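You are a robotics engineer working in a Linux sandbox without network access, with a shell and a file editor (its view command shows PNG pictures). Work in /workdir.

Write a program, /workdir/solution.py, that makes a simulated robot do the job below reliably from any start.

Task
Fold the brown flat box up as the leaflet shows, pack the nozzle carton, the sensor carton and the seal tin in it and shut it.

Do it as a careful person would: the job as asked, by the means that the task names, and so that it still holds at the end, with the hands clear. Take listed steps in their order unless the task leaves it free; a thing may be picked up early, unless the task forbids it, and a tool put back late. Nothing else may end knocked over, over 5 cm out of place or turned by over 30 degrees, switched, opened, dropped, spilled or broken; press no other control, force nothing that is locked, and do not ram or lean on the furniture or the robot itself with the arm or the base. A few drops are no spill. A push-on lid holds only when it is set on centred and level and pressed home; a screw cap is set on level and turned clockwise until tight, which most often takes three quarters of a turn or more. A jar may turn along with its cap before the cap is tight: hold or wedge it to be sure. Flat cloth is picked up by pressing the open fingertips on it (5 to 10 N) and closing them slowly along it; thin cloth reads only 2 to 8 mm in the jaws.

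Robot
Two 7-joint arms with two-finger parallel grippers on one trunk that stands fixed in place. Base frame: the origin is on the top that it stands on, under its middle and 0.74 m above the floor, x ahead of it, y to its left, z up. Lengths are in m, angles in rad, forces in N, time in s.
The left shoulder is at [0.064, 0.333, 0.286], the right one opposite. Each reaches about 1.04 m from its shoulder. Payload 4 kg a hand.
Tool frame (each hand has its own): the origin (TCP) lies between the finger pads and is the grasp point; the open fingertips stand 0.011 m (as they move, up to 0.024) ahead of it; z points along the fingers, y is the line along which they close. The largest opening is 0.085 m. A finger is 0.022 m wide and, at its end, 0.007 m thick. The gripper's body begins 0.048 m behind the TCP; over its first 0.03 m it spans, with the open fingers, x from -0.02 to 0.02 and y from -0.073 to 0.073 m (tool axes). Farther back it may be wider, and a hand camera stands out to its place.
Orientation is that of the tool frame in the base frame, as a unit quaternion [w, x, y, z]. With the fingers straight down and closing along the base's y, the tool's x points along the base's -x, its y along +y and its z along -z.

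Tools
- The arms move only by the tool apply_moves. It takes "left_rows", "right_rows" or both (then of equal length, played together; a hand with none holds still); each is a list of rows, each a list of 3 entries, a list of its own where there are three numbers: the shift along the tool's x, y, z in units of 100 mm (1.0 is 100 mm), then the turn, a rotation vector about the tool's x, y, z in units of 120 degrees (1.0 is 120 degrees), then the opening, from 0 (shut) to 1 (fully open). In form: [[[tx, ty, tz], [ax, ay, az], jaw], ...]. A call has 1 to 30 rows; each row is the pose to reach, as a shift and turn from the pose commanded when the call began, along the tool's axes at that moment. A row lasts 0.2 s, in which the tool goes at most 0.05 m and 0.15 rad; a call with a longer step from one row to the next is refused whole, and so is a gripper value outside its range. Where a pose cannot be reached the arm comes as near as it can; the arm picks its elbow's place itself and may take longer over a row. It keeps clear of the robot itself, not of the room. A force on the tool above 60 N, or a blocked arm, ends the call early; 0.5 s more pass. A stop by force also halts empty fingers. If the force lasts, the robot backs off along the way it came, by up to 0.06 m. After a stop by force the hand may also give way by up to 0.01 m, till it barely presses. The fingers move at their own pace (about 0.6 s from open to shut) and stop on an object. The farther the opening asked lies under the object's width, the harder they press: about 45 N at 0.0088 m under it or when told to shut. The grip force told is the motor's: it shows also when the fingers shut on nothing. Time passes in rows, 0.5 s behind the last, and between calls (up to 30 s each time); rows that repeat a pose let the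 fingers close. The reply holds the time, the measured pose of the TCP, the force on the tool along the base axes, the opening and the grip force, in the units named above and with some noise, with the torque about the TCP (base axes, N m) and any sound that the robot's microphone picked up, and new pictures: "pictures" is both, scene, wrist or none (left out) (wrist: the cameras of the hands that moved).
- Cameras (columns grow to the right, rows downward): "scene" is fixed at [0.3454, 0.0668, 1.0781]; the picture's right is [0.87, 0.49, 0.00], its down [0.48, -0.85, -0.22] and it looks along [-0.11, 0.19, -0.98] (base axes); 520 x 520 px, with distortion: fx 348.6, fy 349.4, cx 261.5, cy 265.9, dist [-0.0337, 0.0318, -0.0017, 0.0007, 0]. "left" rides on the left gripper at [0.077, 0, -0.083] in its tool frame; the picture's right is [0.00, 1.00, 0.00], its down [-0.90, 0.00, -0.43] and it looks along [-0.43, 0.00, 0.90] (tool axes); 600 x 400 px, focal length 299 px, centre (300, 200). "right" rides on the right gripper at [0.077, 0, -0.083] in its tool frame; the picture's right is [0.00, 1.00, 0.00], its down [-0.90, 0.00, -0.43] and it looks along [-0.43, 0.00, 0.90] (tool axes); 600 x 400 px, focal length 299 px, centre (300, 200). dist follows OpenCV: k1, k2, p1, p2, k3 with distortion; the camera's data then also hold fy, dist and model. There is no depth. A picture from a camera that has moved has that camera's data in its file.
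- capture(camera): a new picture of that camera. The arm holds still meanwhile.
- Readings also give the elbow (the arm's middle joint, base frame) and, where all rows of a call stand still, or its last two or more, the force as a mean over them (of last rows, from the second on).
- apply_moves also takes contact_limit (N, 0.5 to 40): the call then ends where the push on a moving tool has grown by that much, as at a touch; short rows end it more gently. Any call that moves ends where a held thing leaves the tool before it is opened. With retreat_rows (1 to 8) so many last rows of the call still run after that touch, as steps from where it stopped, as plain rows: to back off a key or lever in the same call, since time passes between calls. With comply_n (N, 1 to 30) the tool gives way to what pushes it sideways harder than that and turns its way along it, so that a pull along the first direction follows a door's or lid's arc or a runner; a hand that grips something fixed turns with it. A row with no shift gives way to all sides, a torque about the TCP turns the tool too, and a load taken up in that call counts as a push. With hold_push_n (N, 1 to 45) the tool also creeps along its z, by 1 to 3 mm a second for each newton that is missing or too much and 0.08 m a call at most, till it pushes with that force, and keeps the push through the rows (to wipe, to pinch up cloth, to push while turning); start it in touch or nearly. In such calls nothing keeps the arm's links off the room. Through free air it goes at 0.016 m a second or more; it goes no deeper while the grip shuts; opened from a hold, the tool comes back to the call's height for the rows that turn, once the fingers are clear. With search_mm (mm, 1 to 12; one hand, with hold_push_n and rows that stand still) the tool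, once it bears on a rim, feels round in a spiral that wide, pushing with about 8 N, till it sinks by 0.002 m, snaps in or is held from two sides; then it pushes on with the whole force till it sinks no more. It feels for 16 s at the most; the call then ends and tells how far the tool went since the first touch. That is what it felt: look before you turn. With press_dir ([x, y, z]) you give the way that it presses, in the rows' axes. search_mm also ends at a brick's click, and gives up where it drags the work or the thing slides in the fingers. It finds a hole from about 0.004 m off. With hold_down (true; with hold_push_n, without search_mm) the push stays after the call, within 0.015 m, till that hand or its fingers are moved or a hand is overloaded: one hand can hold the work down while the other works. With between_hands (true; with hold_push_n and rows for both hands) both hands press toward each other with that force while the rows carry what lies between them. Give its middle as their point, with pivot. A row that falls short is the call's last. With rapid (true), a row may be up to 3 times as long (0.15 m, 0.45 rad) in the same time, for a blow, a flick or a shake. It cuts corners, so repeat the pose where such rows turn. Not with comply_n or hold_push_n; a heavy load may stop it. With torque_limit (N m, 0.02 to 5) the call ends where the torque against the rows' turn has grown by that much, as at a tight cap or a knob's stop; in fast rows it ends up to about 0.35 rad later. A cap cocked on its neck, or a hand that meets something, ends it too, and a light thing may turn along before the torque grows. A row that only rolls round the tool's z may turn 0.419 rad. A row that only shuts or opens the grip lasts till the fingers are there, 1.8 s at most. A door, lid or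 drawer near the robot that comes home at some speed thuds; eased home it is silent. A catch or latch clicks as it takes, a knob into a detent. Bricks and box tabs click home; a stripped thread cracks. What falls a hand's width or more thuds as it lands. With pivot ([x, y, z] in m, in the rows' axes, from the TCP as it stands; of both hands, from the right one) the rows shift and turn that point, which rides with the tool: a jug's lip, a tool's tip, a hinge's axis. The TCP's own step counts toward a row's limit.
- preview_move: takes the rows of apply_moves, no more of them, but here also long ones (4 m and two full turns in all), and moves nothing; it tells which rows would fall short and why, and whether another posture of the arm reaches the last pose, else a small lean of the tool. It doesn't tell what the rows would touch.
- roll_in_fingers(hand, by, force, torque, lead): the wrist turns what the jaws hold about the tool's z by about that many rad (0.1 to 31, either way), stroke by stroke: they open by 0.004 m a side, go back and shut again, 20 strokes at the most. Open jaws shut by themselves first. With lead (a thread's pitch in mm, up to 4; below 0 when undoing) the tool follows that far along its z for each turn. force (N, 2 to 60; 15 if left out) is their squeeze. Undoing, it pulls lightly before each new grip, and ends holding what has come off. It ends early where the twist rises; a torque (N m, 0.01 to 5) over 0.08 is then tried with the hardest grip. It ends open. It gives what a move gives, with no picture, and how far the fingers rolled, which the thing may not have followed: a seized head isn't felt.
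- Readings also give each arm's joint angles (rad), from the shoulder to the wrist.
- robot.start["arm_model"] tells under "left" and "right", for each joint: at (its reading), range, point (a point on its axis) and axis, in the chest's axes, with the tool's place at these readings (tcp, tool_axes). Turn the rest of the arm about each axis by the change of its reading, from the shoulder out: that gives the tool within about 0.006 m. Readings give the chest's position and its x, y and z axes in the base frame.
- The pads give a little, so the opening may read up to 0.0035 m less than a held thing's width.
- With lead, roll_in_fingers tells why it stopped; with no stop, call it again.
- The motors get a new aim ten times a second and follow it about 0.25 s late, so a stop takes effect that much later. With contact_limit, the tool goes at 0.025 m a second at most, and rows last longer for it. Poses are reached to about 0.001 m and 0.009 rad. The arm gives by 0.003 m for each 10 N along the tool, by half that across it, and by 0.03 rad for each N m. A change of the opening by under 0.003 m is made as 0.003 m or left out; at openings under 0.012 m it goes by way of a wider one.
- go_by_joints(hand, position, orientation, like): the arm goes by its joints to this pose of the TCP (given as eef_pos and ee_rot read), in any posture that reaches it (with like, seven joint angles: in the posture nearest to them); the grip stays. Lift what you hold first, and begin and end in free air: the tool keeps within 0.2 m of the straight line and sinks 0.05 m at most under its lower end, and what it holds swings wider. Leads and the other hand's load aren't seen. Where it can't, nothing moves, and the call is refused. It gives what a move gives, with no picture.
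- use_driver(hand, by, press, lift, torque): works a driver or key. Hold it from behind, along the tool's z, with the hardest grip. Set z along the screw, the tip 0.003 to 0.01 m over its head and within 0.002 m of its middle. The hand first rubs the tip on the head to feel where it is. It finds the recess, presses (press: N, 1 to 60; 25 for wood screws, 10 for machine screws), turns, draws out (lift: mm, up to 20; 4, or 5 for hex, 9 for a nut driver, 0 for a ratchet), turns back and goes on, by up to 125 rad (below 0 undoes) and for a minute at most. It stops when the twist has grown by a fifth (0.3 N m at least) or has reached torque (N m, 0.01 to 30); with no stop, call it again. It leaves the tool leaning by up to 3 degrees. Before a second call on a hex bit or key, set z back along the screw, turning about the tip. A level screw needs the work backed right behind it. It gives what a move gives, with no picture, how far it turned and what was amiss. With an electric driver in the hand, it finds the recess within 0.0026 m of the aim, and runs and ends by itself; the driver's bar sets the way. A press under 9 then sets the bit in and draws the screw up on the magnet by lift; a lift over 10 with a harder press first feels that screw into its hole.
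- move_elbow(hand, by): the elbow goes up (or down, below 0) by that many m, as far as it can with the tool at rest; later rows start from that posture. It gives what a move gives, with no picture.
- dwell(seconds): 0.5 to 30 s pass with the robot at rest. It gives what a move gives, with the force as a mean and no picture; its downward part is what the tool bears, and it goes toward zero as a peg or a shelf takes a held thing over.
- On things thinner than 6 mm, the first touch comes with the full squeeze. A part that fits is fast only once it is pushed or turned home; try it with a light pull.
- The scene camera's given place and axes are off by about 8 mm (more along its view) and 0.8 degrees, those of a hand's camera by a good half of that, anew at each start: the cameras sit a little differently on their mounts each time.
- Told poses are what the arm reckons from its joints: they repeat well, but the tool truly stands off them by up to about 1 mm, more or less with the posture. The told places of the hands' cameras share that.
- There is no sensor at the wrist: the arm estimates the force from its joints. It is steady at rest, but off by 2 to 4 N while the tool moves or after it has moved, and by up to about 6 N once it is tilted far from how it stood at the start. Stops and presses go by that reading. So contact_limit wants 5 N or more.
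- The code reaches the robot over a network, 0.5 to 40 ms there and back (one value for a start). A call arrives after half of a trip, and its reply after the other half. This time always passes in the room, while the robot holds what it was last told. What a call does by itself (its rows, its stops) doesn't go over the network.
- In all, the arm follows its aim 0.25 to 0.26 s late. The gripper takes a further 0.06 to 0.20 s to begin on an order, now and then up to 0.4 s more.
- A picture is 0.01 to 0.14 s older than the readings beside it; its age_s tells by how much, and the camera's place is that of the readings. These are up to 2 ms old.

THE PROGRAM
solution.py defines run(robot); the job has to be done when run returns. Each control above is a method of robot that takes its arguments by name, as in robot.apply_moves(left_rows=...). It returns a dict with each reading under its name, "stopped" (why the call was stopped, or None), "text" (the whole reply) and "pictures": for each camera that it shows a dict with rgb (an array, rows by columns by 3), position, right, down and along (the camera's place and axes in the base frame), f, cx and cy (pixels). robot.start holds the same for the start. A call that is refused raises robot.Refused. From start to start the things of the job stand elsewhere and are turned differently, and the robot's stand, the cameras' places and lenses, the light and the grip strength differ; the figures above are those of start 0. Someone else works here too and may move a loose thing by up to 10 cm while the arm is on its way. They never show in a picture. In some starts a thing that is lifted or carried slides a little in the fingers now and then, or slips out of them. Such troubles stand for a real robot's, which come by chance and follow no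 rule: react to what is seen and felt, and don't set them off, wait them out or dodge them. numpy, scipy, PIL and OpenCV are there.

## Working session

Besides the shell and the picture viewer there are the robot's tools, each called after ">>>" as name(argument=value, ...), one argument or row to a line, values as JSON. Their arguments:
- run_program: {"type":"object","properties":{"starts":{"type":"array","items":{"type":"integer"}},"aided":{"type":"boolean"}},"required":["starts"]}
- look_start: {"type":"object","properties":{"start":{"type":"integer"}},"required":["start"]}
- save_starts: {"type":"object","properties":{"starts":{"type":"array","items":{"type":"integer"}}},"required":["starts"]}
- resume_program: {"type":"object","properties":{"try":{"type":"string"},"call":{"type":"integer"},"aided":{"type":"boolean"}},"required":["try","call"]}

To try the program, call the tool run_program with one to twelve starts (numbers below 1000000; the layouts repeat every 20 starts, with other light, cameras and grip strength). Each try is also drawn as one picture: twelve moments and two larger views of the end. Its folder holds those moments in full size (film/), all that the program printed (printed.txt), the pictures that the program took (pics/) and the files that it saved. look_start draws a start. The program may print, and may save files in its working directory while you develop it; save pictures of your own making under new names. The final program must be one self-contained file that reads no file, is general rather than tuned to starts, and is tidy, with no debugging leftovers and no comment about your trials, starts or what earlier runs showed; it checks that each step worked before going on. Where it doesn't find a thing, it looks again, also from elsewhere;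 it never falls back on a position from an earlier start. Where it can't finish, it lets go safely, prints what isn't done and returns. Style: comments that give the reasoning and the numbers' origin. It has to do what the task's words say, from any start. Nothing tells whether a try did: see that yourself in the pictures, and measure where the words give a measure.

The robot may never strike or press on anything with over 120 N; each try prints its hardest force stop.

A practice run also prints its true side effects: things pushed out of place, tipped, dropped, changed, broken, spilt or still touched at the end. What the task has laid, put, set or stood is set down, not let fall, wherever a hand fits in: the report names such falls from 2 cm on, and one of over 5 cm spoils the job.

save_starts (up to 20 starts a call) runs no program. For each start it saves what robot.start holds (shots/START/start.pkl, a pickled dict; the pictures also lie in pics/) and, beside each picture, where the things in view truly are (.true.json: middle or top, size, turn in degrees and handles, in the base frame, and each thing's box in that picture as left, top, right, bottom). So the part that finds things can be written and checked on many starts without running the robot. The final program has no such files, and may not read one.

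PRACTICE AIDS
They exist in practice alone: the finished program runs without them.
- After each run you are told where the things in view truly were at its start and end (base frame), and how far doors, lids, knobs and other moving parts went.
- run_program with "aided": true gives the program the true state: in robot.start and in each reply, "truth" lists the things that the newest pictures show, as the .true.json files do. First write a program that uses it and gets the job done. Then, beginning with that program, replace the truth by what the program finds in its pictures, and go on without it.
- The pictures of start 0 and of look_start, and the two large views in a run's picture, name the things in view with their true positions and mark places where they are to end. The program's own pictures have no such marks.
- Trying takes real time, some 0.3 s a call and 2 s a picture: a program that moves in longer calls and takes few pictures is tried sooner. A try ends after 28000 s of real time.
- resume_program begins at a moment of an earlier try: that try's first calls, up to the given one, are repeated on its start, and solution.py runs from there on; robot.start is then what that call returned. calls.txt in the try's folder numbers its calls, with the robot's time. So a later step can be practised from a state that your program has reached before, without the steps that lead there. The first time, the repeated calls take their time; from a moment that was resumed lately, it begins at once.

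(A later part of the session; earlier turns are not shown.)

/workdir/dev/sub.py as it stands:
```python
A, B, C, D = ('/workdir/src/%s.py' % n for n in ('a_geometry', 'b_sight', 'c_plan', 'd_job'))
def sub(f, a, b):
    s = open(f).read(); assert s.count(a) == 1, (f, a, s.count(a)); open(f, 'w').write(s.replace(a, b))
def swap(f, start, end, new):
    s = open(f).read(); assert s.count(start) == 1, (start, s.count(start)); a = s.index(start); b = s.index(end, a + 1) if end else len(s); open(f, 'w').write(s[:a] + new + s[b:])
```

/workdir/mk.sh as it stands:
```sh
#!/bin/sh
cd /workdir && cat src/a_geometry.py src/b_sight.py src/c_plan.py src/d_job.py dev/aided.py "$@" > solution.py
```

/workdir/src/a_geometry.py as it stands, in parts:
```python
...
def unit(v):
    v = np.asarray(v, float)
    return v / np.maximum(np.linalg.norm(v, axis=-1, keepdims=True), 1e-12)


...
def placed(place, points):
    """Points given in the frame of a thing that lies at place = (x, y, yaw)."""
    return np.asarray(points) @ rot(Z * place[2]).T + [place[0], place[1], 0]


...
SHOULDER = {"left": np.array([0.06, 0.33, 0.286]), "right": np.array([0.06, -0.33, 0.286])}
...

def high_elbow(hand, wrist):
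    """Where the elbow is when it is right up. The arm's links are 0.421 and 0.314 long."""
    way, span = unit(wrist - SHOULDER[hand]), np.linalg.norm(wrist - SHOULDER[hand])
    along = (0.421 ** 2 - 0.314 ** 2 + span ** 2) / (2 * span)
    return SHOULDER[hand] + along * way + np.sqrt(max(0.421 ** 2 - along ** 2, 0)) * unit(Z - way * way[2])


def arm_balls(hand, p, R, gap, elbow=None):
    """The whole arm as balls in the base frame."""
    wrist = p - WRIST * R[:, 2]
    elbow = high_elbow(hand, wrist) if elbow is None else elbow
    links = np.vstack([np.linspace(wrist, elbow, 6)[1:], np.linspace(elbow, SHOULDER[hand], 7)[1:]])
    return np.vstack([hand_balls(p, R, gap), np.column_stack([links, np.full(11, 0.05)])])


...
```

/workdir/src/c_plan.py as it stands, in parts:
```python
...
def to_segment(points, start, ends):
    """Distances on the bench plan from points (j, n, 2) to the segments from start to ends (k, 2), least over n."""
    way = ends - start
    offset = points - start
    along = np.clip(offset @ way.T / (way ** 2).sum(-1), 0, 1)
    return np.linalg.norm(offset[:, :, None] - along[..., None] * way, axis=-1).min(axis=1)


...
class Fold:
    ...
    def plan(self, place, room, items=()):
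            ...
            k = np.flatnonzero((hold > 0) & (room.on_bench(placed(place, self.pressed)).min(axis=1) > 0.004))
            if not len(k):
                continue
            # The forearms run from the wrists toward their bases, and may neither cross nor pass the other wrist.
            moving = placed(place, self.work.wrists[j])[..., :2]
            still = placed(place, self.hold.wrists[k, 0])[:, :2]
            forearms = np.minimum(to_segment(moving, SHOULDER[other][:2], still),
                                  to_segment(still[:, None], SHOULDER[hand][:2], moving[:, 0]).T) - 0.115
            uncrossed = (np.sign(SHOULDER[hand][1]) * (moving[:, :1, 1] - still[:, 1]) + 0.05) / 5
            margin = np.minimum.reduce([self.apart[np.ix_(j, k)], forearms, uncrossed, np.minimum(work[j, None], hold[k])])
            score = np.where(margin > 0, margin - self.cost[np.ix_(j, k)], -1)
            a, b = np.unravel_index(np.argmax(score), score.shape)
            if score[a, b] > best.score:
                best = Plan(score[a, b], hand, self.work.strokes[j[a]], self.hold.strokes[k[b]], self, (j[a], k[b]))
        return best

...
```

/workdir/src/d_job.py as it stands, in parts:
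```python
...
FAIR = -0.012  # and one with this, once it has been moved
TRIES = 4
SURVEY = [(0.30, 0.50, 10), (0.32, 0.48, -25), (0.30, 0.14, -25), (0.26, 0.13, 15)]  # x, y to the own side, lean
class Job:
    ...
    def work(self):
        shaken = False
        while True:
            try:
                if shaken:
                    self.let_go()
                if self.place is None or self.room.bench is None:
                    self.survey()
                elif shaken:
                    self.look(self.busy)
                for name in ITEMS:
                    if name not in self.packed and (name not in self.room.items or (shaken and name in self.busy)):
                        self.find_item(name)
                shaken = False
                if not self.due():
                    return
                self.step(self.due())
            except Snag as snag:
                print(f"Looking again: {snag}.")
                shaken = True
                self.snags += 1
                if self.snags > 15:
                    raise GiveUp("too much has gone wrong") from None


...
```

```bash
cd /workdir && cat > /tmp/e.py <<'EOF'
exec(open('/workdir/dev/sub.py').read())
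swap(A, 'def high_elbow(hand, wrist):', 'def arm_balls', '''def high_elbow(hand, wrist):
    """Where the elbow is when it is right up. The arm's links are 0.421 and 0.314 long."""
    way, span = unit(wrist - SHOULDER[hand]), np.linalg.norm(wrist - SHOULDER[hand], axis=-1, keepdims=True)
    along = (0.421 ** 2 - 0.314 ** 2 + span ** 2) / (2 * span)
    return SHOULDER[hand] + along * way + np.sqrt(np.maximum(0.421 ** 2 - along ** 2, 0)) * unit(Z - way * way[..., 2:])


''')
sub(C, '''"""Distances on the bench plan from points (j, n, 2) to the segments from start to ends (k, 2), least over n."""''',
 '''"""Distances from j groups of points to the k segments from start to ends: the least in each group."""''')
sub(C, '''            uncrossed = (np.sign(SHOULDER[hand][1]) * (moving[:, :1, 1] - still[:, 1]) + 0.05) / 5
            margin = np.minimum.reduce([self.apart[np.ix_(j, k)], forearms, uncrossed, np.minimum(work[j, None], hold[k])])
''', '''            uncrossed = (np.sign(SHOULDER[hand][1]) * (moving[:, :1, 1] - still[:, 1]) + 0.05) / 5
            # The robot's own guard keeps the flange 0.125 from the other upper arm.
            flanges = placed(place, (self.work.wrists[j, -1:] + self.work.tcps[j, -1:]) / 2)
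            upper_arm = to_segment(flanges, SHOULDER[other], high_elbow(other, placed(place, self.hold.wrists[k, 0]))) - 0.13
            margin = np.minimum.reduce([self.apart[np.ix_(j, k)], forearms, uncrossed, upper_arm, np.minimum(work[j, None], hold[k])])
''')
sub(D, 'TRIES = 4', 'TRIES = 6')
sub(D, 'if self.snags > 15:', 'if self.snags > 20:')
EOF
python3 /tmp/e.py && cat dev/tplan.py | head -60; (OMP_NUM_THREADS=1 timeout 500 python3 dev/tplan.py 11 > /tmp/p11.txt 2>&1 &) ; OMP_NUM_THREADS=1 timeout 500 python3 dev/tplan.py 5 2>&1 | tail -30; cat /tmp/p11.txt | tail -30
```

```text
import sys, time; sys.path.insert(0,'/workdir/dev')
for f in ('a_geometry','b_sight','c_plan','d_job'): exec(open(f'/workdir/src/{f}.py').read())
exec(open('/workdir/dev/aided.py').read().split('def view_pose')[0])
import mock; from layouts import *
class Dry(Job):
    def look(self, moving=()):
        self.box_views()
    def view(self, hand):
        self.robot.shots += 1
        class V: eye = self.arms.p[hand] + self.arms.R[hand] @ LENS
        return V
    def confirm(self, view): pass
    def note_item(self, *a): return True
    def hold_down(self, hand, stroke, force=28): self.hover(hand, stroke); self.arms.follow(hand, *self.in_world(stroke))
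    def lift(self, hand, stroke, outward): self.arms.follow(hand, *self.in_world(stroke))
    def fold(self, name, plan):
        self.out.append('%s(%s%.0f)' % (name.replace('front ', 'f').replace('back ', 'b'), plan.hand[0], plan.score * 1000)); super().fold(name, plan)
        a = self.angles
        if name in SIDES: a[name] = 86; a['front ear' + name[-1]] = a['back ear' + name[-1]] = -41
        elif name in EARS: a[name] = 85
        elif name == 'front': a['front'] = 23
        elif name == 'inner': a.update(front=90, top=79, inner=100)
        elif name in WINGS: a[name] = 94
        elif name == 'flap': a[name] = 60
        elif name == 'back': a[name] = 22
        else: a.update(back=88, lid=93, flap=87)
    def slide(self, slides, way):
        plan, st = slides.plan(way, 1 if standing(self.angles) else .13); end = st[-1]
        self.out.append(('SLIDE' if standing(self.angles) else 'DRAG') + '%s[%.0f %.0f %.0f|%s%.0f]' % ('~' * (len(st) < len(way)), end[0] * 1000, end[1] * 1000, np.degrees(wrap(2 * end[2]) / 2), plan.hand[0], plan.score * 1000)); super().slide(slides, way)
    def carry(self, name, plan):
        self.out.append('%s%s(%s%.0f)' % (name[:4].upper(), '' if floor_at(self.place, self.angles, plan.target) else '>[%.0f %.0f]' % tuple(plan.target[:2] * 1000), plan.hand[0], plan.score * 1000))
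        self.arms.opening = lambda h: ITEMS[name][1]; super().carry(name, plan)
route0 = Arms.route
def route(self, hand, a, b, gap):
    r = route0(self, hand, a, b, gap)
    if r[0] < -0.003 and a[0][2] > 0.3:
        o = self.balls(OTHER[hand]); g = min(ball_gap(arm_balls(hand, *q), o) for q in r[1]); ge = ball_gap(arm_balls(hand, *r[1][-1]), o); gs = ball_gap(arm_balls(hand, *r[1][0]), o)
        job.out.append('!route%.0f{%s %s>%s other %s gap %.0f/%.0f/%.0f}' % (r[0] * 1000, hand[0], (a[0][:2] * 1000).round(), (b[0][:2] * 1000).round(), (self.p[OTHER[hand]] * 1000).round(), gs * 1000, g * 1000, ge * 1000))
    return r
Arms.route = route
for n in [int(a) for a in sys.argv[1:]] or range(20):
    fold_for.cache_clear(); roll_for.cache_clear()
    robot = mock.Mock(n); job = Dry(robot); job.out = []; job.inbox = []; t = time.time()
    job.place, _, items, leaf = read_truth(robot.start)
    job.room.items = {**items, **{k: np.array(v) for k, v in EXTRA.get(n, {}).items()}}; job.room.leaflet = LEAF.get(n, leaf); job.room.bench = BENCH[n]
    for h in HANDS: job.arms.p[h], job.arms.R[h] = from_polar(h, [0.4 * np.sign(SHOULDER[h][1]), .33, HIGH, 0, 0, 0])
    for h in HANDS:
        robot.r[h + '_eef_pos'] = job.arms.p[h]; x, y, z, w = Rotation.from_matrix(job.arms.R[h]).as_quat(); robot.r[h + '_ee_rot'] = [w, x, y, z]
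    job.arms.balls = lambda h: arm_balls(h, job.arms.p[h], job.arms.R[h], job.arms.gap[h])
    p0 = job.place
    try:
        for i in range(40):
            if not job.due(): break
            job.step(job.due())
    except (GiveUp, Snag) as e: job.out.append('*** ' + str(e))
    print(n, '[%.0f %.0f %.0f]' % (p0[0] * 1000, p0[1] * 1000, np.degrees(p0[2])), ' '.join(job.out), '| sim %.0f cpu %.0f pics %d' % (robot.r['time'], time.time() - t, robot.shots), flush=True)
5 [85 169 -171] DRAG[125 125 9|r20] side-(l2) NOZZ>[320 460](l17) SLIDE[215 150 -14|r20] side+(r12) fear-(l12) bear+(r10) bear-(r9) SLIDE[275 225 -35|l20] fear+(l15) SENS>[440 540](l20) SLIDE[170 -100 0|l13] front(l9) inner(l7) flap(r9) SLIDE~[80 175 21|r-2] wing-(l13) SLIDE[230 300 0|l15] wing+(r15) NOZZ(l12) SENS(l-0) SEAL(l-2) back(r18) SLIDE[185 -25 0|l17] lid(r6) | sim 961 cpu 88 pics 74
11 [35 154 -5] DRAG[140 100 -5|r20] DRAG[140 100 -5|r20] side+(l4) SLIDE[80 75 -56|r20] side-(r-7) bear+(l9) SLIDE[110 125 35|r20] fear+(l16) SLIDE[95 275 7|r15] fear-(r0) SLIDE[110 100 35|r15] bear-(r-4) front(l4) SLIDE[140 50 0|r20] inner(r6) SEAL>[-160 540](l20) SLIDE[110 -100 -21|l20] flap(l16) wing+(l13) wing-(r6) NOZZ(l-2) SENS(l6) SEAL(l15) SLIDE[140 -175 0|l20] back(l-5) SLIDE[140 0 0|l20] lid(l-1) | sim 1031 cpu 57 pics 82
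```

```bash
cd /workdir && ./mk.sh && python3 -c "import ast;ast.parse(open('solution.py').read())"
```

```text
(no output)
```

>>> run_program(
  starts=[11,7,12,5,4,3,6,8,17,10],
  aided=true,
)

```text
start 11: the program ran to its end; ended at 1631 s after 864 calls; force stops 0; side effects: none; picture: runs/063_start11/film.png
truly, at the start (base frame, m): brown flat box middle [0.035, 0.154, 0.002], turned -5.0 degrees; nozzle carton middle [0.051, -0.226, 0.01], turned -27.0 degrees; brown flat box inside top [0.035, 0.155, 0.003], turned -5.0 degrees; sensor carton middle [-0.014, 0.645, 0.01], turned -22.0 degrees; seal tin middle [0.103, -0.123, 0.01], turned 84.0 degrees; brown flat box right front ear middle [0.137, 0.037, 0.002], turned to -0.0 degrees (shut 90.0, open 0.0); brown flat box right side middle [0.146, 0.144, 0.002], turned to 0.0 degrees (shut 90.0, open 0.0); brown flat box right lid wing middle [0.154, 0.355, 0.002], turned to 0.0 degrees (shut 90.0, open 0.0)
truly, at the end (base frame, m): brown flat box middle [0.143, -0.051, 0.002], turned 1.0 degrees; nozzle carton middle [0.051, -0.226, 0.01], turned -27.0 degrees; brown flat box inside top [0.143, -0.049, 0.003], turned 1.0 degrees; sensor carton middle [-0.014, 0.645, 0.01], turned -22.0 degrees; seal tin middle [-0.162, 0.543, 0.01], turned -153.0 degrees; brown flat box wall top middle [0.144, -0.129, 0.051], turned to 80.9 degrees (shut 90.0, open 0.0); brown flat box left side middle [0.058, -0.052, 0.026], turned to 91.5 degrees (shut 90.0, open 0.0); brown flat box inner wall middle [0.144, -0.125, 0.027], turned to 98.2 degrees (shut 90.0, open 0.0); brown flat box front wall middle [0.144, -0.132, 0.026], turned to 89.5 degrees (shut 90.0, open 0.0);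 brown flat box left back ear middle [0.084, 0.025, 0.025], turned to 95.0 degrees (shut 90.0, open 0.0); brown flat box right side middle [0.229, -0.05, 0.026], turned to 91.5 degrees (shut 90.0, open 0.0); brown flat box right back ear middle [0.201, 0.026, 0.025], turned to 94.9 degrees (shut 90.0, open 0.0); brown flat box back wall middle [0.142, 0.056, 0.002], turned to -0.1 degrees (shut 90.0, open 0.0); white kitting board middle [0.06, -0.74, 0.006], turned 90.0 degrees; brown flat box left lid wing middle [0.061, 0.159, 0.02], turned to 95.9 degrees (shut 90.0, open 0.0)
truly, parts that move: brown flat box right front ear turns from 90 (shut) to 0 (open) degrees: -0 at the start, -78.3 to 159.9 on the way, 89.6 at the end; brown flat box right side turns from 90 (shut) to 0 (open) degrees: 0 at the start, 0 to 160.8 on the way, 91.5 at the end; brown flat box right lid wing turns from 90 (shut) to 0 (open) degrees: 0 at the start, 0 to 156.9 on the way, 91.4 at the end; brown flat box lid flap turns from 90 (shut) to 0 (open) degrees: 0 at the start, 0 to 110.4 on the way, 62.9 at the end; brown flat box right back ear turns from 90 (shut) to 0 (open) degrees: 0 at the start, -78.3 to 163.1 on the way, 94.9 at the end; brown flat box lid turns from 90 (shut) to 0 (open) degrees: 0 at the start, -0.6 to 0.3 on the way, 0.1 at the end; brown flat box front wall turns from 90 (shut) to 0 (open) degrees: -0 at the start, -0 to 90 on the way, 89.5 at the end; brown flat box wall top turns from 90 (shut) to 0 (open) degrees: -0 at the start, -0 to 89.6 on the way, 80.9 at the end
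row 2: the arm would meet the other arm; short by 0.02 m and 0.0
Looking again: the right hand did not reach its pose.
#183 side-(r-7)  
   !! #190 right hand : row 2 (row 2: the arm would meet the other arm; short by 0.02 m and 0.0
Looking again: the right hand did not reach its pose.
#202 side-(r-13)  
   !! #210 right hand : row 2 (row 2: the arm would meet the other arm; short by 0.017 m and 0.
Looking again: the right hand did not reach its pose.
#221 side-(r-25)  
   !! #228 right hand : row 2 (row 2: the arm would meet the other arm; short by 0.042 m and 0.
Looking again: the right hand did not reach its pose.
#239 side-(r-32)  
#266 side-(r-43) s-=83 be-=-44 
#292 bear+(l9) be+=95 fe-=-43 
#311 slide[110 125 395]  
#339 fear+(l16) fe+=93 
#354 slide[ 95 275 367]  
#373 fear-(r1) s-=92 fe-=96 
#388 slide[110 100 395]  
#426 bear-(r-4) be-=96 
#447 front(l4) front=24 
#463 slide[140  50 360]  
#499 inner(r6) front=90 top=75 inner=104 fe+=90 fe-=90 
#512 seat top=81 inner=98  heard: click, click
Looking again: stopped in row 4 (left hand): the held thing left the tool.
#529 SEAL(l20)  
#563 slide[ 110 -100  339]  
#595 flap(l16)  
Looking again: the finger found no edge.
#621 flap(l14) flap=63 
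#646 wing+(l13) w+=92 
#672 wing-(r7)   moved [ 5. -4.  0.]
#690 slide[110 -75 339]   moved [ 6. -8.  2.]
#711 wing-(r3) w-=4 
#726 slide[140 -50 360]  
#750 wing-(r7) w-=96 
   !! #760 left hand : row 2 (row 2: the arm would meet the other arm; short by 0.004 m and 0.0
Looking again: the left hand did not reach its pose.
#768 NOZZ(l1)  
   !! #778 left hand : row 28 (row 28: the arm would meet the other arm; short by 0.006 m and 0
Looking again: the left hand did not reach its pose.
#786 NOZZ(l1)  
   !! #796 left hand : row 28 (row 28: the arm would meet the other arm; short by 0.005 m and 0
Looking again: the left hand did not reach its pose.
#805 NOZZ(l1)  
   !! #815 left hand : row 28 (row 28: the arm would meet the other arm; short by 0.004 m and 0
Looking again: the left hand did not reach its pose.
#824 NOZZ(l1)  
   !! #834 left hand : row 28 (row 28: the arm would meet the other arm; short by 0.005 m and 0
Looking again: the left hand did not reach its pose.
#842 NOZZ(l1)  
   !! #852 left hand : row 27 (row 27: the arm would meet the other arm; short by 0.003 m and 0
Looking again: the left hand did not reach its pose.
#861 NOZZ(l1)  
GAVE UP 6 tries at the nozzle carton failed [['nozzle carton'], ['sensor carton'], ['seal tin'], ['back'], ['lid']]

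start 7: the program ran to its end; ended at 1577 s after 751 calls; force stops 0; side effects: none; picture: runs/063_start7/film.png
truly, at the start (base frame, m): brown flat box middle [0.079, -0.152, 0.002], turned 177.0 degrees; nozzle carton middle [0.252, 0.242, 0.01], turned -10.0 degrees; brown flat box inside top [0.079, -0.154, 0.003], turned 177.0 degrees; sensor carton middle [0.144, -0.624, 0.01], turned 179.0 degrees; seal tin middle [-0.003, 0.165, 0.01], turned 97.0 degrees; leaflet middle [0.415, -0.103, 0.133], turned -72.0 degrees; brown flat box left front ear middle [0.196, -0.051, 0.002], turned to -0.0 degrees (shut 90.0, open 0.0); brown flat box left side middle [0.19, -0.158, 0.002], turned to 0.0 degrees (shut 90.0, open 0.0); brown flat box left lid wing middle [0.169, -0.368, 0.002], turned to 0.0 degrees (shut 90.0, open 0.0); brown flat box wall top middle [0.086, -0.018, 0.002], turned to -0.0 degrees (shut 90.0, open 0.0); brown flat box inner wall middle [0.088, 0.009, 0.002], turned to 0.0 degrees (shut 90.0, open 0.0); brown flat box front wall middle [0.085, -0.046, 0.002], turned to -0.0 degrees (shut 90.0, open 0.0); brown flat box left back ear middle [0.185, -0.264, 0.002], turned to 0.0 degrees (shut 90.0, open 0.0)
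truly, at the end (base frame, m): brown flat box middle [0.168, 0.126, 0.002], turned 167.0 degrees; nozzle carton middle [0.441, -0.424, 0.01], turned -15.0 degrees; brown flat box inside top [0.168, 0.124, 0.003], turned 167.0 degrees; sensor carton middle [0.144, -0.624, 0.01], turned 179.0 degrees; seal tin middle [-0.001, -0.624, 0.01], turned -4.0 degrees; brown flat box wall top middle [0.186, 0.202, 0.051], turned to 80.8 degrees (shut 90.0, open 0.0); brown flat box left side middle [0.252, 0.106, 0.026], turned to 90.3 degrees (shut 90.0, open 0.0); brown flat box inner wall middle [0.186, 0.199, 0.027], turned to 98.3 degrees (shut 90.0, open 0.0); brown flat box front wall middle [0.187, 0.206, 0.026], turned to 89.5 degrees (shut 90.0, open 0.0); brown flat box left back ear middle [0.208, 0.038, 0.026], turned to 94.5 degrees (shut 90.0, open 0.0); leaflet middle [0.415, -0.103, 0.133], turned -72.0 degrees; brown flat box right side middle [0.084, 0.146, 0.026], turned to 90.2 degrees (shut 90.0, open 0.0); brown flat box right back ear middle [0.092, 0.063, 0.026], turned to 88.4 degrees (shut 90.0, open 0.0); brown flat box back wall middle [0.143, 0.023, 0.002], turned to -0.1 degrees (shut 90.0, open 0.0); brown flat box left lid wing middle [0.198, -0.097, 0.02], turned to 94.0 degrees (shut 90.0, open 0.0)
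truly, parts that move: brown flat box left front ear turns from 90 (shut) to 0 (open) degrees: -0 at the start, -76.8 to 162.7 on the way, 89.6 at the end; brown flat box left side turns from 90 (shut) to 0 (open) degrees: 0 at the start, 0 to 160.4 on the way, 90.3 at the end; brown flat box left lid wing turns from 90 (shut) to 0 (open) degrees: 0 at the start, 0 to 160.4 on the way, 94 at the end; brown flat box wall top turns from 90 (shut) to 0 (open) degrees: -0 at the start, -0.3 to 80.8 on the way, 80.8 at the end; brown flat box inner wall turns from 90 (shut) to 0 (open) degrees: 0 at the start, -0.1 to 109.5 on the way, 98.3 at the end; brown flat box front wall turns from 90 (shut) to 0 (open) degrees: -0 at the start, -0 to 90.1 on the way, 89.5 at the end; brown flat box left back ear turns from 90 (shut) to 0 (open) degrees: 0 at the start, -76.8 to 161.5 on the way, 94.5 at the end; brown flat box lid flap turns from 90 (shut) to 0 (open) degrees: 0 at the start, -0.1 to 109.1 on the way, 62.2 at the end
survey t=76 [  78. -152.  177.] ['nozzle carton', 'sensor carton', 'seal tin']
#87 side-(r-3) s-=83 fe-=-41 be-=-42 
  ITEM off nozzle carton [-4. -1.  1.] 1
Looking again: the nozzle carton is not in the fingers.
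#105 NOZZ(l11)  
  ITEM off seal tin [-4. -1.  0.] 1
#155 slide[245 225 124] s-=90 
#168 slide[245 225 124]  
#202 side+(l5) s+=81 fe+=-27 be+=-31  moved [ 4. -3. -1.]
#231 fear+(l16) s+=90 fe+=95 
#260 fear-(l13) fe-=95 
#291 bear-(r9) s-=75 be-=95  moved [ 12. -10.   5.]
#305 slide[200 150 145] s-=90 
#330 bear+(r19) s+=73 be+=89  moved [-6. 17. -6.]
#344 upright s+=90 
#368 slide[245 175 124]  
#388 front(l5) front=19 
#412 inner(l16) front=90 top=75 inner=104 fe+=90 fe-=90 
#420 seat top=81 inner=98  heard: click, click
#436 slide[110 125 194]  
#460 flap(r11) flap=62 
#477 slide[140  50 194]  
#500 wing+(l14)  
#522 wing+(l12) w+=3 
#548 wing+(l8) w+=94 
#567 slide[170 125 166]  
#595 wing-(r6) w-=94 
   !! #607 right hand : row 27 (row 27: joint 1 at its end (1 is at the shoulder); short by 0.0
Looking again: the right hand did not reach its pose.
#618 NOZZ(r14)  
   !! #632 right hand : row 27 (row 27: joint 1 at its end (1 is at the shoulder); short by 0.0
Looking again: the right hand did not reach its pose.
#643 NOZZ(r15)  
   !! #657 right hand : row 27 (row 27: joint 1 at its end (1 is at the shoulder); short by 0.0
Looking again: the right hand did not reach its pose.
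#669 NOZZ(r15)  
   !! #683 right hand : row 27 (row 27: joint 1 at its end (1 is at the shoulder); short by 0.0
Looking again: the right hand did not reach its pose.
#695 NOZZ(r14)  
   !! #709 right hand : row 27 (row 27: joint 1 at its end (1 is at the shoulder); short by 0.0
Looking again: the right hand did not reach its pose.
#721 NOZZ(r15)  
   !! #735 right hand : row 27 (row 27: joint 1 at its end (1 is at the shoulder); short by 0.0
Looking again: the right hand did not reach its pose.
#747 NOZZ(r15)  
GAVE UP 6 tries at the nozzle carton failed [['nozzle carton'], ['sensor carton'], ['seal tin'], ['back'], ['lid']]

start 12: the program ran to its end; ended at 1249 s after 608 calls; force stops 0; side effects: none; picture: runs/063_start12/film.png
truly, at the start (base frame, m): brown flat box middle [0.072, -0.149, 0.002], turned 174.0 degrees; brown flat box inside top [0.072, -0.151, 0.003], turned 174.0 degrees; sensor carton middle [0.234, -0.487, 0.01], turned -53.0 degrees; leaflet middle [0.406, -0.242, 0.133], turned -92.0 degrees; brown flat box left front ear middle [0.193, -0.053, 0.002], turned to -0.0 degrees (shut 90.0, open 0.0); brown flat box left side middle [0.182, -0.16, 0.002], turned to 0.0 degrees (shut 90.0, open 0.0); brown flat box inner wall middle [0.087, 0.012, 0.002], turned to 0.0 degrees (shut 90.0, open 0.0); brown flat box wall top middle [0.085, -0.016, 0.002], turned to -0.0 degrees (shut 90.0, open 0.0); brown flat box front wall middle [0.082, -0.043, 0.002], turned to -0.0 degrees (shut 90.0, open 0.0); brown flat box left back ear middle [0.172, -0.265, 0.002], turned to 0.0 degrees (shut 90.0, open 0.0); brown flat box left lid wing middle [0.152, -0.368, 0.002], turned to 0.0 degrees (shut 90.0, open 0.0)
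truly, at the end (base frame, m): brown flat box middle [0.215, -0.049, 0.002], turned -180.0 degrees; brown flat box inside top [0.215, -0.051, 0.003], turned -180.0 degrees; leaflet middle [0.406, -0.242, 0.133], turned -92.0 degrees; brown flat box back wall middle [0.216, -0.132, 0.026], turned to 87.7 degrees (shut 90.0, open 0.0); brown flat box lid middle [0.215, -0.056, 0.051], turned to 92.2 degrees (shut 90.0, open 0.0); brown flat box left lid wing middle [0.296, -0.053, 0.032], turned to 95.2 degrees (shut 90.0, open 0.0); brown flat box left side middle [0.302, -0.049, 0.026], turned to 90.7 degrees (shut 90.0, open 0.0); brown flat box right lid wing middle [0.135, -0.053, 0.032], turned to 96.0 degrees (shut 90.0, open 0.0); brown flat box right side middle [0.129, -0.05, 0.026], turned to 90.1 degrees (shut 90.0, open 0.0); brown flat box wall top middle [0.215, 0.029, 0.051], turned to 81.4 degrees (shut 90.0, open 0.0); brown flat box lid flap middle [0.215, 0.021, 0.031], turned to 87.4 degrees (shut 90.0, open 0.0); brown flat box inner wall middle [0.215, 0.025, 0.027], turned to 97.6 degrees (shut 90.0, open 0.0); brown flat box front wall middle [0.215, 0.032, 0.026], turned to 89.5 degrees (shut 90.0, open 0.0)
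truly, parts that move: brown flat box left front ear turns from 90 (shut) to 0 (open) degrees: -0 at the start, -76.5 to 162 on the way, 89.6 at the end; brown flat box left side turns from 90 (shut) to 0 (open) degrees: 0 at the start, 0 to 160.3 on the way, 90.7 at the end; brown flat box inner wall turns from 90 (shut) to 0 (open) degrees: 0 at the start, 0 to 108.8 on the way, 97.6 at the end; brown flat box wall top turns from 90 (shut) to 0 (open) degrees: -0 at the start, -0.3 to 97 on the way, 81.4 at the end; brown flat box front wall turns from 90 (shut) to 0 (open) degrees: -0 at the start, -1 to 90.5 on the way, 89.5 at the end; brown flat box left back ear turns from 90 (shut) to 0 (open) degrees: 0 at the start, -76.5 to 160.4 on the way, 92.3 at the end; brown flat box left lid wing turns from 90 (shut) to 0 (open) degrees: 0 at the start, 0 to 162.4 on the way, 95.2 at the end; brown flat box lid flap turns from 90 (shut) to 0 (open) degrees: 0 at the start, 0 to 115 on the way, 87.4 at the end
survey t=78 [  72. -148.  174.] ['nozzle carton', 'sensor carton', 'seal tin']
#91 side-(r-2) s-=83 fe-=-41 be-=-42 
#122 slide[290 125 124] s-=90 
#160 side+(l11) s+=81 fe+=-26 be+=-31 
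#194 fear-(l19) fe-=95 
#221 bear-(r19) s-=87 be-=94 
#255 bear+(r18) s+=78 be+=95  moved [-3. 13. -6.]
#277 fear+(l18) s+=90 fe+=95 
#300 front(l9) front=23 
#327 inner(l20) front=90 top=75 inner=104 fe+=90 s-=91 fe-=90 
#337 seat top=81 inner=98  heard: click, click
#353 slide[230 300 194]  
#379 wing-(l17) w-=95 
#403 wing+(r15)  
#423 wing+(r15) w+=18 
#443 wing+(r17) w+=96 
#469 flap(r12) flap=63 
#499 NOZZ(r1)  
#524 SENS(r4)  
#545 SEAL(r3)  
#563 back(r15) back=23 flap=53 
#583 slide[215 -50 180]  
#608 lid(r11) back=88 lid=92 flap=87 
DONE t=1249

start 5: the program ran to its end; ended at 1636 s after 823 calls; force stops 0; side effects: none; picture: runs/063_start5/film.png
truly, at the start (base frame, m): brown flat box middle [0.085, 0.169, 0.002], turned -171.0 degrees; nozzle carton middle [0.32, 0.326, 0.01], turned 71.0 degrees; brown flat box inside top [0.086, 0.167, 0.003], turned -171.0 degrees; sensor carton middle [0.181, -0.236, 0.01], turned 10.0 degrees; leaflet middle [0.432, 0.002, 0.133], turned -108.0 degrees; brown flat box left lid wing middle [0.217, -0.024, 0.002], turned to 0.0 degrees (shut 90.0, open 0.0); brown flat box left back ear middle [0.211, 0.081, 0.002], turned to 0.0 degrees (shut 90.0, open 0.0); brown flat box left side middle [0.195, 0.186, 0.002], turned to 0.0 degrees (shut 90.0, open 0.0); brown flat box lid middle [0.117, -0.036, 0.002], turned to 0.0 degrees (shut 90.0, open 0.0); brown flat box back wall middle [0.101, 0.064, 0.002], turned to -0.0 degrees (shut 90.0, open 0.0); brown flat box lid flap middle [0.131, -0.131, 0.002], turned to 0.0 degrees (shut 90.0, open 0.0); brown flat box left front ear middle [0.179, 0.292, 0.002], turned to -0.0 degrees (shut 90.0, open 0.0)
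truly, at the end (base frame, m): brown flat box middle [0.184, -0.025, 0.002], turned -180.0 degrees; brown flat box lid middle [0.184, -0.032, 0.051], turned to 91.9 degrees (shut 90.0, open 0.0); brown flat box left lid wing middle [0.265, -0.028, 0.033], turned to 93.8 degrees (shut 90.0, open 0.0); brown flat box back wall middle [0.185, -0.108, 0.026], turned to 87.5 degrees (shut 90.0, open 0.0); brown flat box left side middle [0.271, -0.025, 0.026], turned to 89.9 degrees (shut 90.0, open 0.0); leaflet middle [0.432, 0.002, 0.133], turned -108.0 degrees; brown flat box wall top middle [0.184, 0.053, 0.051], turned to 82.3 degrees (shut 90.0, open 0.0); brown flat box right lid wing middle [0.104, -0.03, 0.033], turned to 93.6 degrees (shut 90.0, open 0.0); brown flat box lid flap middle [0.184, 0.045, 0.032], turned to 87.7 degrees (shut 90.0, open 0.0); brown flat box inner wall middle [0.184, 0.049, 0.027], turned to 96.8 degrees (shut 90.0, open 0.0); brown flat box right side middle [0.098, -0.026, 0.026], turned to 91.3 degrees (shut 90.0, open 0.0); brown flat box front wall middle [0.184, 0.057, 0.026], turned to 89.5 degrees (shut 90.0, open 0.0)
truly, parts that move: brown flat box left lid wing turns from 90 (shut) to 0 (open) degrees: 0 at the start, 0 to 160.5 on the way, 93.8 at the end; brown flat box left back ear turns from 90 (shut) to 0 (open) degrees: 0 at the start, -74 to 162.4 on the way, 90.8 at the end; brown flat box left side turns from 90 (shut) to 0 (open) degrees: 0 at the start, 0 to 160.3 on the way, 89.9 at the end; brown flat box lid turns from 90 (shut) to 0 (open) degrees: 0 at the start, -0.6 to 91.9 on the way, 91.9 at the end; brown flat box back wall turns from 90 (shut) to 0 (open) degrees: -0 at the start, -0.1 to 90.6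 on the way, 87.5 at the end; brown flat box lid flap turns from 90 (shut) to 0 (open) degrees: 0 at the start, 0 to 114.6 on the way, 87.7 at the end; brown flat box left front ear turns from 90 (shut) to 0 (open) degrees: -0 at the start, -76.8 to 159.8 on the way, 89.6 at the end; brown flat box wall top turns from 90 (shut) to 0 (open) degrees: -0 at the start, -0 to 93.6 on the way, 82.3 at the end
survey t=81 [ 85. 169. 189.] ['nozzle carton', 'sensor carton', 'seal tin']
#81 slide[125 125 189]   moved [ 6.  7. -3.]
#100 slide[140 150 186]   moved [ 4.  3. -1.]
#128 side-(l3) s-=83 fe-=-42 be-=-41 
#159 slide[215 150 166] s-=90 
#186 side+(r12)  
#214 side+(r11) s+=83 fe+=-42 be+=-42 
#236 bear+(r12) s+=91 be+=92 
#262 fear-(l9) s-=94 fe-=21  moved [ -2. -10.  -2.]
#282 upright s-=90 
#312 fear-(l18) fe-=93 
#345 bear-(r7) be-=95 
#362 slide[275 225 145]  
  ITEM off nozzle carton [ 5. -6.  9.] 2
#390 fear+(l15) fe+=95 
#427 slide[ 170 -100  180]  
#445 front(l9) front=23 
#486 inner(l7) front=90 top=75 inner=104 fe+=90 fe-=90 
#500 seat top=82 inner=97  heard: click, click
#522 flap(r9) flap=64 
#540 slide[ 80 175 215]  
#573 wing-(l13) w-=94 
#590 slide[230 300 180]  
#613 wing+(r15)  
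#633 wing+(r4)  
#653 slide[275 300 173]  
#676 wing+(r14)  
#701 wing+(r7) w+=94 
#719 NOZZ(l14)  
  ITEM off sensor carton [-4. -2.  0.] 1
#737 SENS(l4)  
#756 SEAL(l10)  
#773 back(r20) back=22 flap=54 
#795 slide[185 -25 180]  
#823 lid(r6) back=88 lid=92 flap=88 be-=91 
DONE t=1636

start 4: the program ran to its end; ended at 782 s after 398 calls; force stops 0; side effects: none; picture: runs/063_start4/film.png
truly, at the start (base frame, m): brown flat box middle [0.154, 0.076, 0.002], turned -179.0 degrees; nozzle carton middle [0.256, 0.361, 0.01], turned -96.0 degrees; brown flat box inside top [0.154, 0.074, 0.003], turned -179.0 degrees; sensor carton middle [0.161, -0.355, 0.01], turned 72.0 degrees; seal tin middle [0.158, 0.362, 0.01], turned 157.0 degrees; leaflet middle [0.433, 0.003, 0.133], turned -103.0 degrees; brown flat box left side middle [0.266, 0.077, 0.002], turned to 0.0 degrees (shut 90.0, open 0.0); brown flat box left back ear middle [0.267, -0.028, 0.002], turned to 0.0 degrees (shut 90.0, open 0.0); brown flat box left front ear middle [0.264, 0.185, 0.002], turned to -0.0 degrees (shut 90.0, open 0.0); brown flat box left lid wing middle [0.258, -0.133, 0.002], turned to 0.0 degrees (shut 90.0, open 0.0); brown flat box back wall middle [0.156, -0.03, 0.002], turned to -0.0 degrees (shut 90.0, open 0.0); brown flat box front wall middle [0.153, 0.182, 0.002], turned to -0.0 degrees (shut 90.0, open 0.0); brown flat box lid middle [0.157, -0.131, 0.002], turned to 0.0 degrees (shut 90.0, open 0.0); brown flat box wall top middle [0.153, 0.21, 0.002], turned to -0.0 degrees (shut 90.0, open 0.0); brown flat box inner wall middle [0.152, 0.238, 0.002], turned to 0.0 degrees (shut 90.0, open 0.0); brown flat box right side middle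 [0.043, 0.075, 0.002], turned to 0.0 degrees (shut 90.0, open 0.0)
truly, at the end (base frame, m): brown flat box middle [0.231, 0.144, 0.002], turned 160.0 degrees; nozzle carton middle [0.269, 0.379, 0.01], turned -102.0 degrees; brown flat box inside top [0.23, 0.142, 0.003], turned 160.0 degrees; sensor carton middle [0.161, -0.355, 0.01], turned 72.0 degrees; seal tin middle [0.158, 0.362, 0.01], turned 157.0 degrees; brown flat box left front ear middle [0.31, 0.196, 0.026], turned to 94.3 degrees (shut 90.0, open 0.0); brown flat box left side middle [0.312, 0.114, 0.026], turned to 89.9 degrees (shut 90.0, open 0.0); leaflet middle [0.435, 0.003, 0.133], turned -103.0 degrees; brown flat box front wall middle [0.267, 0.244, 0.002], turned to -0.0 degrees (shut 90.0, open 0.0); brown flat box wall top middle [0.276, 0.27, 0.002], turned to 0.5 degrees (shut 90.0, open 0.0); brown flat box inner wall middle [0.286, 0.296, 0.002], turned to -0.5 degrees (shut 90.0, open 0.0); brown flat box left back ear middle [0.26, 0.051, 0.026], turned to 92.0 degrees (shut 90.0, open 0.0); brown flat box right front ear middle [0.165, 0.274, 0.027], turned to -42.5 degrees (shut 90.0, open 0.0); brown flat box right side middle [0.15, 0.173, 0.026], turned to 92.1 degrees (shut 90.0, open 0.0); brown flat box right back ear middle [0.15, 0.092, 0.025], turned to 94.5 degrees (shut 90.0, open 0.0); brown flat box back wall middle [0.194, 0.044, 0.002], turned to 0.0 degrees (shut 90.0, open 0.0)
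truly, parts that move: brown flat box left side turns from 90 (shut) to 0 (open) degrees: 0 at the start, 0 to 160.7 on the way, 89.9 at the end; brown flat box left back ear turns from 90 (shut) to 0 (open) degrees: 0 at the start, -77.9 to 157.9 on the way, 92 at the end; brown flat box left front ear turns from 90 (shut) to 0 (open) degrees: -0 at the start, -78 to 161.5 on the way, 94.3 at the end; brown flat box left lid wing turns from 90 (shut) to 0 (open) degrees: 0 at the start, 0 to 0.1 on the way, 0.1 at the end; brown flat box back wall turns from 90 (shut) to 0 (open) degrees: -0 at the start, -2.8 to 0.2 on the way, 0 at the end; brown flat box front wall turns from 90 (shut) to 0 (open) degrees: -0 at the start, -0.1 to 0.6 on the way, -0 at the end; brown flat box lid turns from 90 (shut) to 0 (open) degrees: 0 at the start, -0.2 to 2.2 on the way, 0 at the end; brown flat box wall top turns from 90 (shut) to 0 (open) degrees: -0 at the start, -0.3 to 0.6 on the way, 0.5 at the end
survey t=80 [154.  76. 181.] ['nozzle carton', 'sensor carton', 'seal tin']
#77 slide[125 100 181]   moved [-4.  4.  1.]
#104 side-(l4) s-=83 fe-=-43 be-=-43 
#121 slide[200 125 159] s-=90 
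#149 side+(r11) s+=83 fe+=-43 be+=-43 
#173 bear-(r11) be-=92 
#203 fear-(l6) s-=92 fe-=96 
#220 slide[230 125 166]  
#242 bear+(r12) s+=94 be+=29  moved [ 0. 20. -6.]
#255 upright s+=90 
#280 bear+(r17) be+=94 
   !! #286 left hand : row 1 (row 1: the arm would meet the other arm; short by 0.021 m and 0.0
Looking again: the left hand did not reach its pose.
#294 SENS(l-6)  
   !! #302 left hand : row 1 (row 1: the arm would meet the other arm; short by 0.027 m and 0.0
Looking again: the left hand did not reach its pose.
#314 SENS(l-7)  
   !! #322 left hand : row 1 (row 1: the arm would meet the other arm; short by 0.023 m and 0.0
Looking again: the left hand did not reach its pose.
#333 SENS(l-6)  
   !! #341 left hand : row 1 (row 1: the arm would meet the other arm; short by 0.006 m and 0.0
Looking again: the left hand did not reach its pose.
#352 SENS(l-7)  
   !! #361 left hand : row 2 (row 2: the arm would meet the other arm; short by 0.039 m and 0.0
Looking again: the left hand did not reach its pose.
#373 SENS(l-6)  
   !! #382 left hand : row 1 (row 1: the arm would meet the other arm; short by 0.004 m and 0.0
Looking again: the left hand did not reach its pose.
#394 SENS(l-6)  
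GAVE UP 6 tries at the sensor carton aside failed [['front ear+'], ['front'], ['inner'], ['seat'], ['wing+', 'wing-', 'flap'], ['nozzle carton'], ['sensor carton'], ['seal tin'], ['back'], ['lid']]

start 3: the program ran to its end; ended at 1412 s after 700 calls; force stops 0; side effects: none; picture: runs/063_start3/film.png
truly, at the start (base frame, m): brown flat box middle [0.183, -0.046, 0.002], turned 158.0 degrees; nozzle carton middle [0.003, 0.117, 0.01], turned -75.0 degrees; brown flat box inside top [0.182, -0.048, 0.003], turned 158.0 degrees; sensor carton middle [0.129, -0.553, 0.01], turned -160.0 degrees; seal tin middle [0.143, 0.219, 0.01], turned 8.0 degrees; leaflet middle [0.498, -0.177, 0.133], turned -91.0 degrees; brown flat box left front ear middle [0.326, 0.011, 0.002], turned to -0.0 degrees (shut 90.0, open 0.0); brown flat box left side middle [0.285, -0.088, 0.002], turned to 0.0 degrees (shut 90.0, open 0.0); brown flat box left lid wing middle [0.196, -0.279, 0.002], turned to 0.0 degrees (shut 90.0, open 0.0)
truly, at the end (base frame, m): brown flat box middle [0.307, -0.057, 0.002], turned -179.0 degrees; nozzle carton middle [0.334, -0.046, 0.013], turned 1.0 degrees; brown flat box inside top [0.307, -0.059, 0.003], turned -179.0 degrees; sensor carton middle [0.318, -0.104, 0.013], turned -179.0 degrees; seal tin middle [0.266, -0.047, 0.013], turned -20.0 degrees; leaflet middle [0.498, -0.177, 0.133], turned -91.0 degrees; brown flat box lid middle [0.307, -0.064, 0.051], turned to 92.5 degrees (shut 90.0, open 0.0); brown flat box left lid wing middle [0.387, -0.059, 0.032], turned to 94.6 degrees (shut 90.0, open 0.0); brown flat box left back ear middle [0.367, -0.134, 0.025], turned to 90.9 degrees (shut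 90.0, open 0.0); brown flat box left side middle [0.392, -0.055, 0.026], turned to 91.5 degrees (shut 90.0, open 0.0); brown flat box back wall middle [0.308, -0.14, 0.026], turned to 87.5 degrees (shut 90.0, open 0.0); brown flat box wall top middle [0.305, 0.021, 0.051], turned to 81.2 degrees (shut 90.0, open 0.0); brown flat box right back ear middle [0.25, -0.137, 0.025], turned to 90.5 degrees (shut 90.0, open 0.0); brown flat box lid flap middle [0.305, 0.013, 0.031], turned to 87.2 degrees (shut 90.0, open 0.0); brown flat box inner wall middle [0.305, 0.017, 0.027], turned to 97.9 degrees (shut 90.0, open 0.0); brown flat box right lid wing middle [0.226, -0.063, 0.032], turned to 94.2 degrees (shut 90.0, open 0.0)
truly, parts that move: brown flat box left front ear turns from 90 (shut) to 0 (open) degrees: -0 at the start, -77.4 to 162.2 on the way, 89.6 at the end; brown flat box left side turns from 90 (shut) to 0 (open) degrees: 0 at the start, 0 to 160.7 on the way, 91.5 at the end; brown flat box left lid wing turns from 90 (shut) to 0 (open) degrees: 0 at the start, 0 to 162.2 on the way, 94.6 at the end; brown flat box left back ear turns from 90 (shut) to 0 (open) degrees: 0 at the start, -77.3 to 165.6 on the way, 90.9 at the end; brown flat box inner wall turns from 90 (shut) to 0 (open) degrees: 0 at the start, -0.1 to 109.3 on the way, 97.9 at the end; brown flat box wall top turns from 90 (shut) to 0 (open) degrees: -0 at the start, -0.4 to 86.7 on the way, 81.2 at the end; brown flat box front wall turns from 90 (shut) to 0 (open) degrees: -0 at the start, -0.1 to 90.5 on the way, 89.5 at the end; brown flat box right front ear turns from 90 (shut) to 0 (open) degrees: -0 at the start, -78 to 160.3 on the way, 89.6 at the end
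survey t=83 [183. -47. 157.] ['nozzle carton', 'sensor carton', 'seal tin']
#95 side-(r15) s-=83 fe-=-43 be-=-43 
#114 slide[275  25 166] s-=90 
#139 side+(l15) s+=83 fe+=-42 be+=-44 
#161 bear+(r19) s+=88 be+=55  moved [ 4. 21. -1.]
#186 fear-(l19) fe-=94 
#209 bear+(r19) be+=94 
#234 bear-(r13) s-=76 be-=98  moved [13. -0.  4.]
#255 fear+(l8) s+=82 fe+=93  moved [  3. -14.  -1.]
#269 upright s+=90 
#285 upright s-=90 
#300 slide[260  25 180]  
#319 front(l9) front=23 
#344 inner(l16) front=90 top=74 inner=104 fe+=90 fe-=90 
#362 seat top=81 inner=98  heard: click, click
#382 flap(r16) flap=64 
#409 wing+(l14)  
#431 wing+(l14)   moved [ 4.  1. -1.]
#453 wing+(l11)  
#476 wing+(l13) w+=94  moved [ 5.  1. -1.]
#493 slide[260  75 159]  
#525 wing-(r16) w-=95 
Looking again: stopped in row 4 (right hand): the held thing left the tool.
#544 NOZZ(r12)  
  ITEM off nozzle carton [ 1. -4.  0.] 1
#574 NOZZ(r13)  
#602 SENS(r2)  
#619 SEAL(r15)  
#637 back(r9) back=23 flap=53 
#651 slide[305 -50 180]  
#675 lid(r19) back=48 lid=40 be-=94  moved [ 1. -6.  1.]
#700 lid(r19) back=88 lid=92 flap=87 be-=91 
DONE t=1412

start 6: the program ran to its end; ended at 543 s after 240 calls; force stops 0; side effects: none; picture: runs/063_start6/film.png
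truly, at the start (base frame, m): brown flat box middle [0.155, 0.162, 0.002], turned 179.0 degrees; nozzle carton middle [0.273, 0.38, 0.01], turned 118.0 degrees; brown flat box inside top [0.155, 0.16, 0.003], turned 179.0 degrees; sensor carton middle [0.027, -0.197, 0.01], turned 17.0 degrees; seal tin middle [0.191, 0.504, 0.01], turned -48.0 degrees; leaflet middle [0.476, 0.032, 0.133], turned -89.0 degrees; brown flat box left back ear middle [0.265, 0.055, 0.002], turned to 0.0 degrees (shut 90.0, open 0.0); brown flat box left lid wing middle [0.253, -0.05, 0.002], turned to 0.0 degrees (shut 90.0, open 0.0); brown flat box left side middle [0.266, 0.16, 0.002], turned to 0.0 degrees (shut 90.0, open 0.0); brown flat box back wall middle [0.154, 0.056, 0.002], turned to -0.0 degrees (shut 90.0, open 0.0); brown flat box lid middle [0.152, -0.045, 0.002], turned to 0.0 degrees (shut 90.0, open 0.0); brown flat box left front ear middle [0.268, 0.268, 0.002], turned to -0.0 degrees (shut 90.0, open 0.0); brown flat box lid flap middle [0.151, -0.142, 0.002], turned to 0.0 degrees (shut 90.0, open 0.0); brown flat box right lid wing middle [0.051, -0.047, 0.002], turned to 0.0 degrees (shut 90.0, open 0.0); brown flat box front wall middle [0.157, 0.268, 0.002], turned to -0.0 degrees (shut 90.0, open 0.0); brown flat box right back ear middle [0.043, 0.058, 0.002], turned to 0.0 degrees (shut 90.0, open 0.0)
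truly, at the end (base frame, m): brown flat box middle [0.288, -0.167, 0.002], turned -162.0 degrees; nozzle carton middle [0.273, 0.38, 0.01], turned 118.0 degrees; brown flat box inside top [0.289, -0.168, 0.003], turned -162.0 degrees; sensor carton middle [0.027, -0.197, 0.01], turned 17.0 degrees; seal tin middle [0.191, 0.504, 0.01], turned -48.0 degrees; brown flat box left back ear middle [0.418, -0.228, 0.026], turned to -42.8 degrees (shut 90.0, open 0.0); leaflet middle [0.476, 0.033, 0.133], turned -89.0 degrees; brown flat box lid middle [0.352, -0.364, 0.002], turned to -0.2 degrees (shut 90.0, open 0.0); brown flat box left lid wing middle [0.449, -0.336, 0.002], turned to 0.0 degrees (shut 90.0, open 0.0); brown flat box back wall middle [0.321, -0.268, 0.002], turned to 0.1 degrees (shut 90.0, open 0.0); brown flat box left side middle [0.37, -0.14, 0.026], turned to 90.0 degrees (shut 90.0, open 0.0); brown flat box lid flap middle [0.381, -0.456, 0.002], turned to 0.0 degrees (shut 90.0, open 0.0); brown flat box right lid wing middle [0.257, -0.398, 0.002], turned to 0.0 degrees (shut 90.0, open 0.0); brown flat box right back ear middle [0.215, -0.301, 0.002], turned to 0.2 degrees (shut 90.0, open 0.0); brown flat box left front ear middle [0.359, -0.039, 0.026], turned to -42.6 degrees (shut 90.0, open 0.0); brown flat box right side middle [0.182, -0.201, 0.002], turned to 0.1 degrees (shut 90.0, open 0.0)
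truly, parts that move: brown flat box left back ear turns from 90 (shut) to 0 (open) degrees: 0 at the start, -78.2 to 0.1 on the way, -42.8 at the end; brown flat box left lid wing turns from 90 (shut) to 0 (open) degrees: 0 at the start, 0 to 0 on the way, 0 at the end; brown flat box left side turns from 90 (shut) to 0 (open) degrees: 0 at the start, 0 to 160.8 on the way, 90 at the end; brown flat box back wall turns from 90 (shut) to 0 (open) degrees: -0 at the start, -0.1 to 0.3 on the way, 0.1 at the end; brown flat box lid turns from 90 (shut) to 0 (open) degrees: 0 at the start, -0.3 to 0 on the way, -0.2 at the end; brown flat box left front ear turns from 90 (shut) to 0 (open) degrees: -0 at the start, -78.3 to -0 on the way, -42.6 at the end; brown flat box lid flap turns from 90 (shut) to 0 (open) degrees: 0 at the start, 0 to 0 on the way, 0 at the end; brown flat box right lid wing turns from 90 (shut) to 0 (open) degrees: 0 at the start, 0 to 0 on the way, 0 at the end
survey t=78 [155. 163. 179.] ['nozzle carton', 'sensor carton', 'seal tin']
#87 side-(l3) s-=83 fe-=-43 be-=-43 
#103 slide[ 275 -175  201] s-=90 
#124 side+(l11)  
#144 side+(l10)  
#167 side+(l10)  
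#187 side+(l4)  
#214 side+(l4)  
#240 side+(l5)  
GAVE UP 6 tries at the side+ failed [['side+'], ['front ear+', 'front ear-', 'back ear+', 'back ear-'], ['front'], ['inner'], ['seat'], ['wing+', 'wing-', 'flap'], ['nozzle carton'], ['sensor carton'], ['seal tin'], ['back'], ['lid']]

start 8: the program ran to its end; ended at 1594 s after 770 calls; force stops 0; side effects: none; picture: runs/063_start8/film.png
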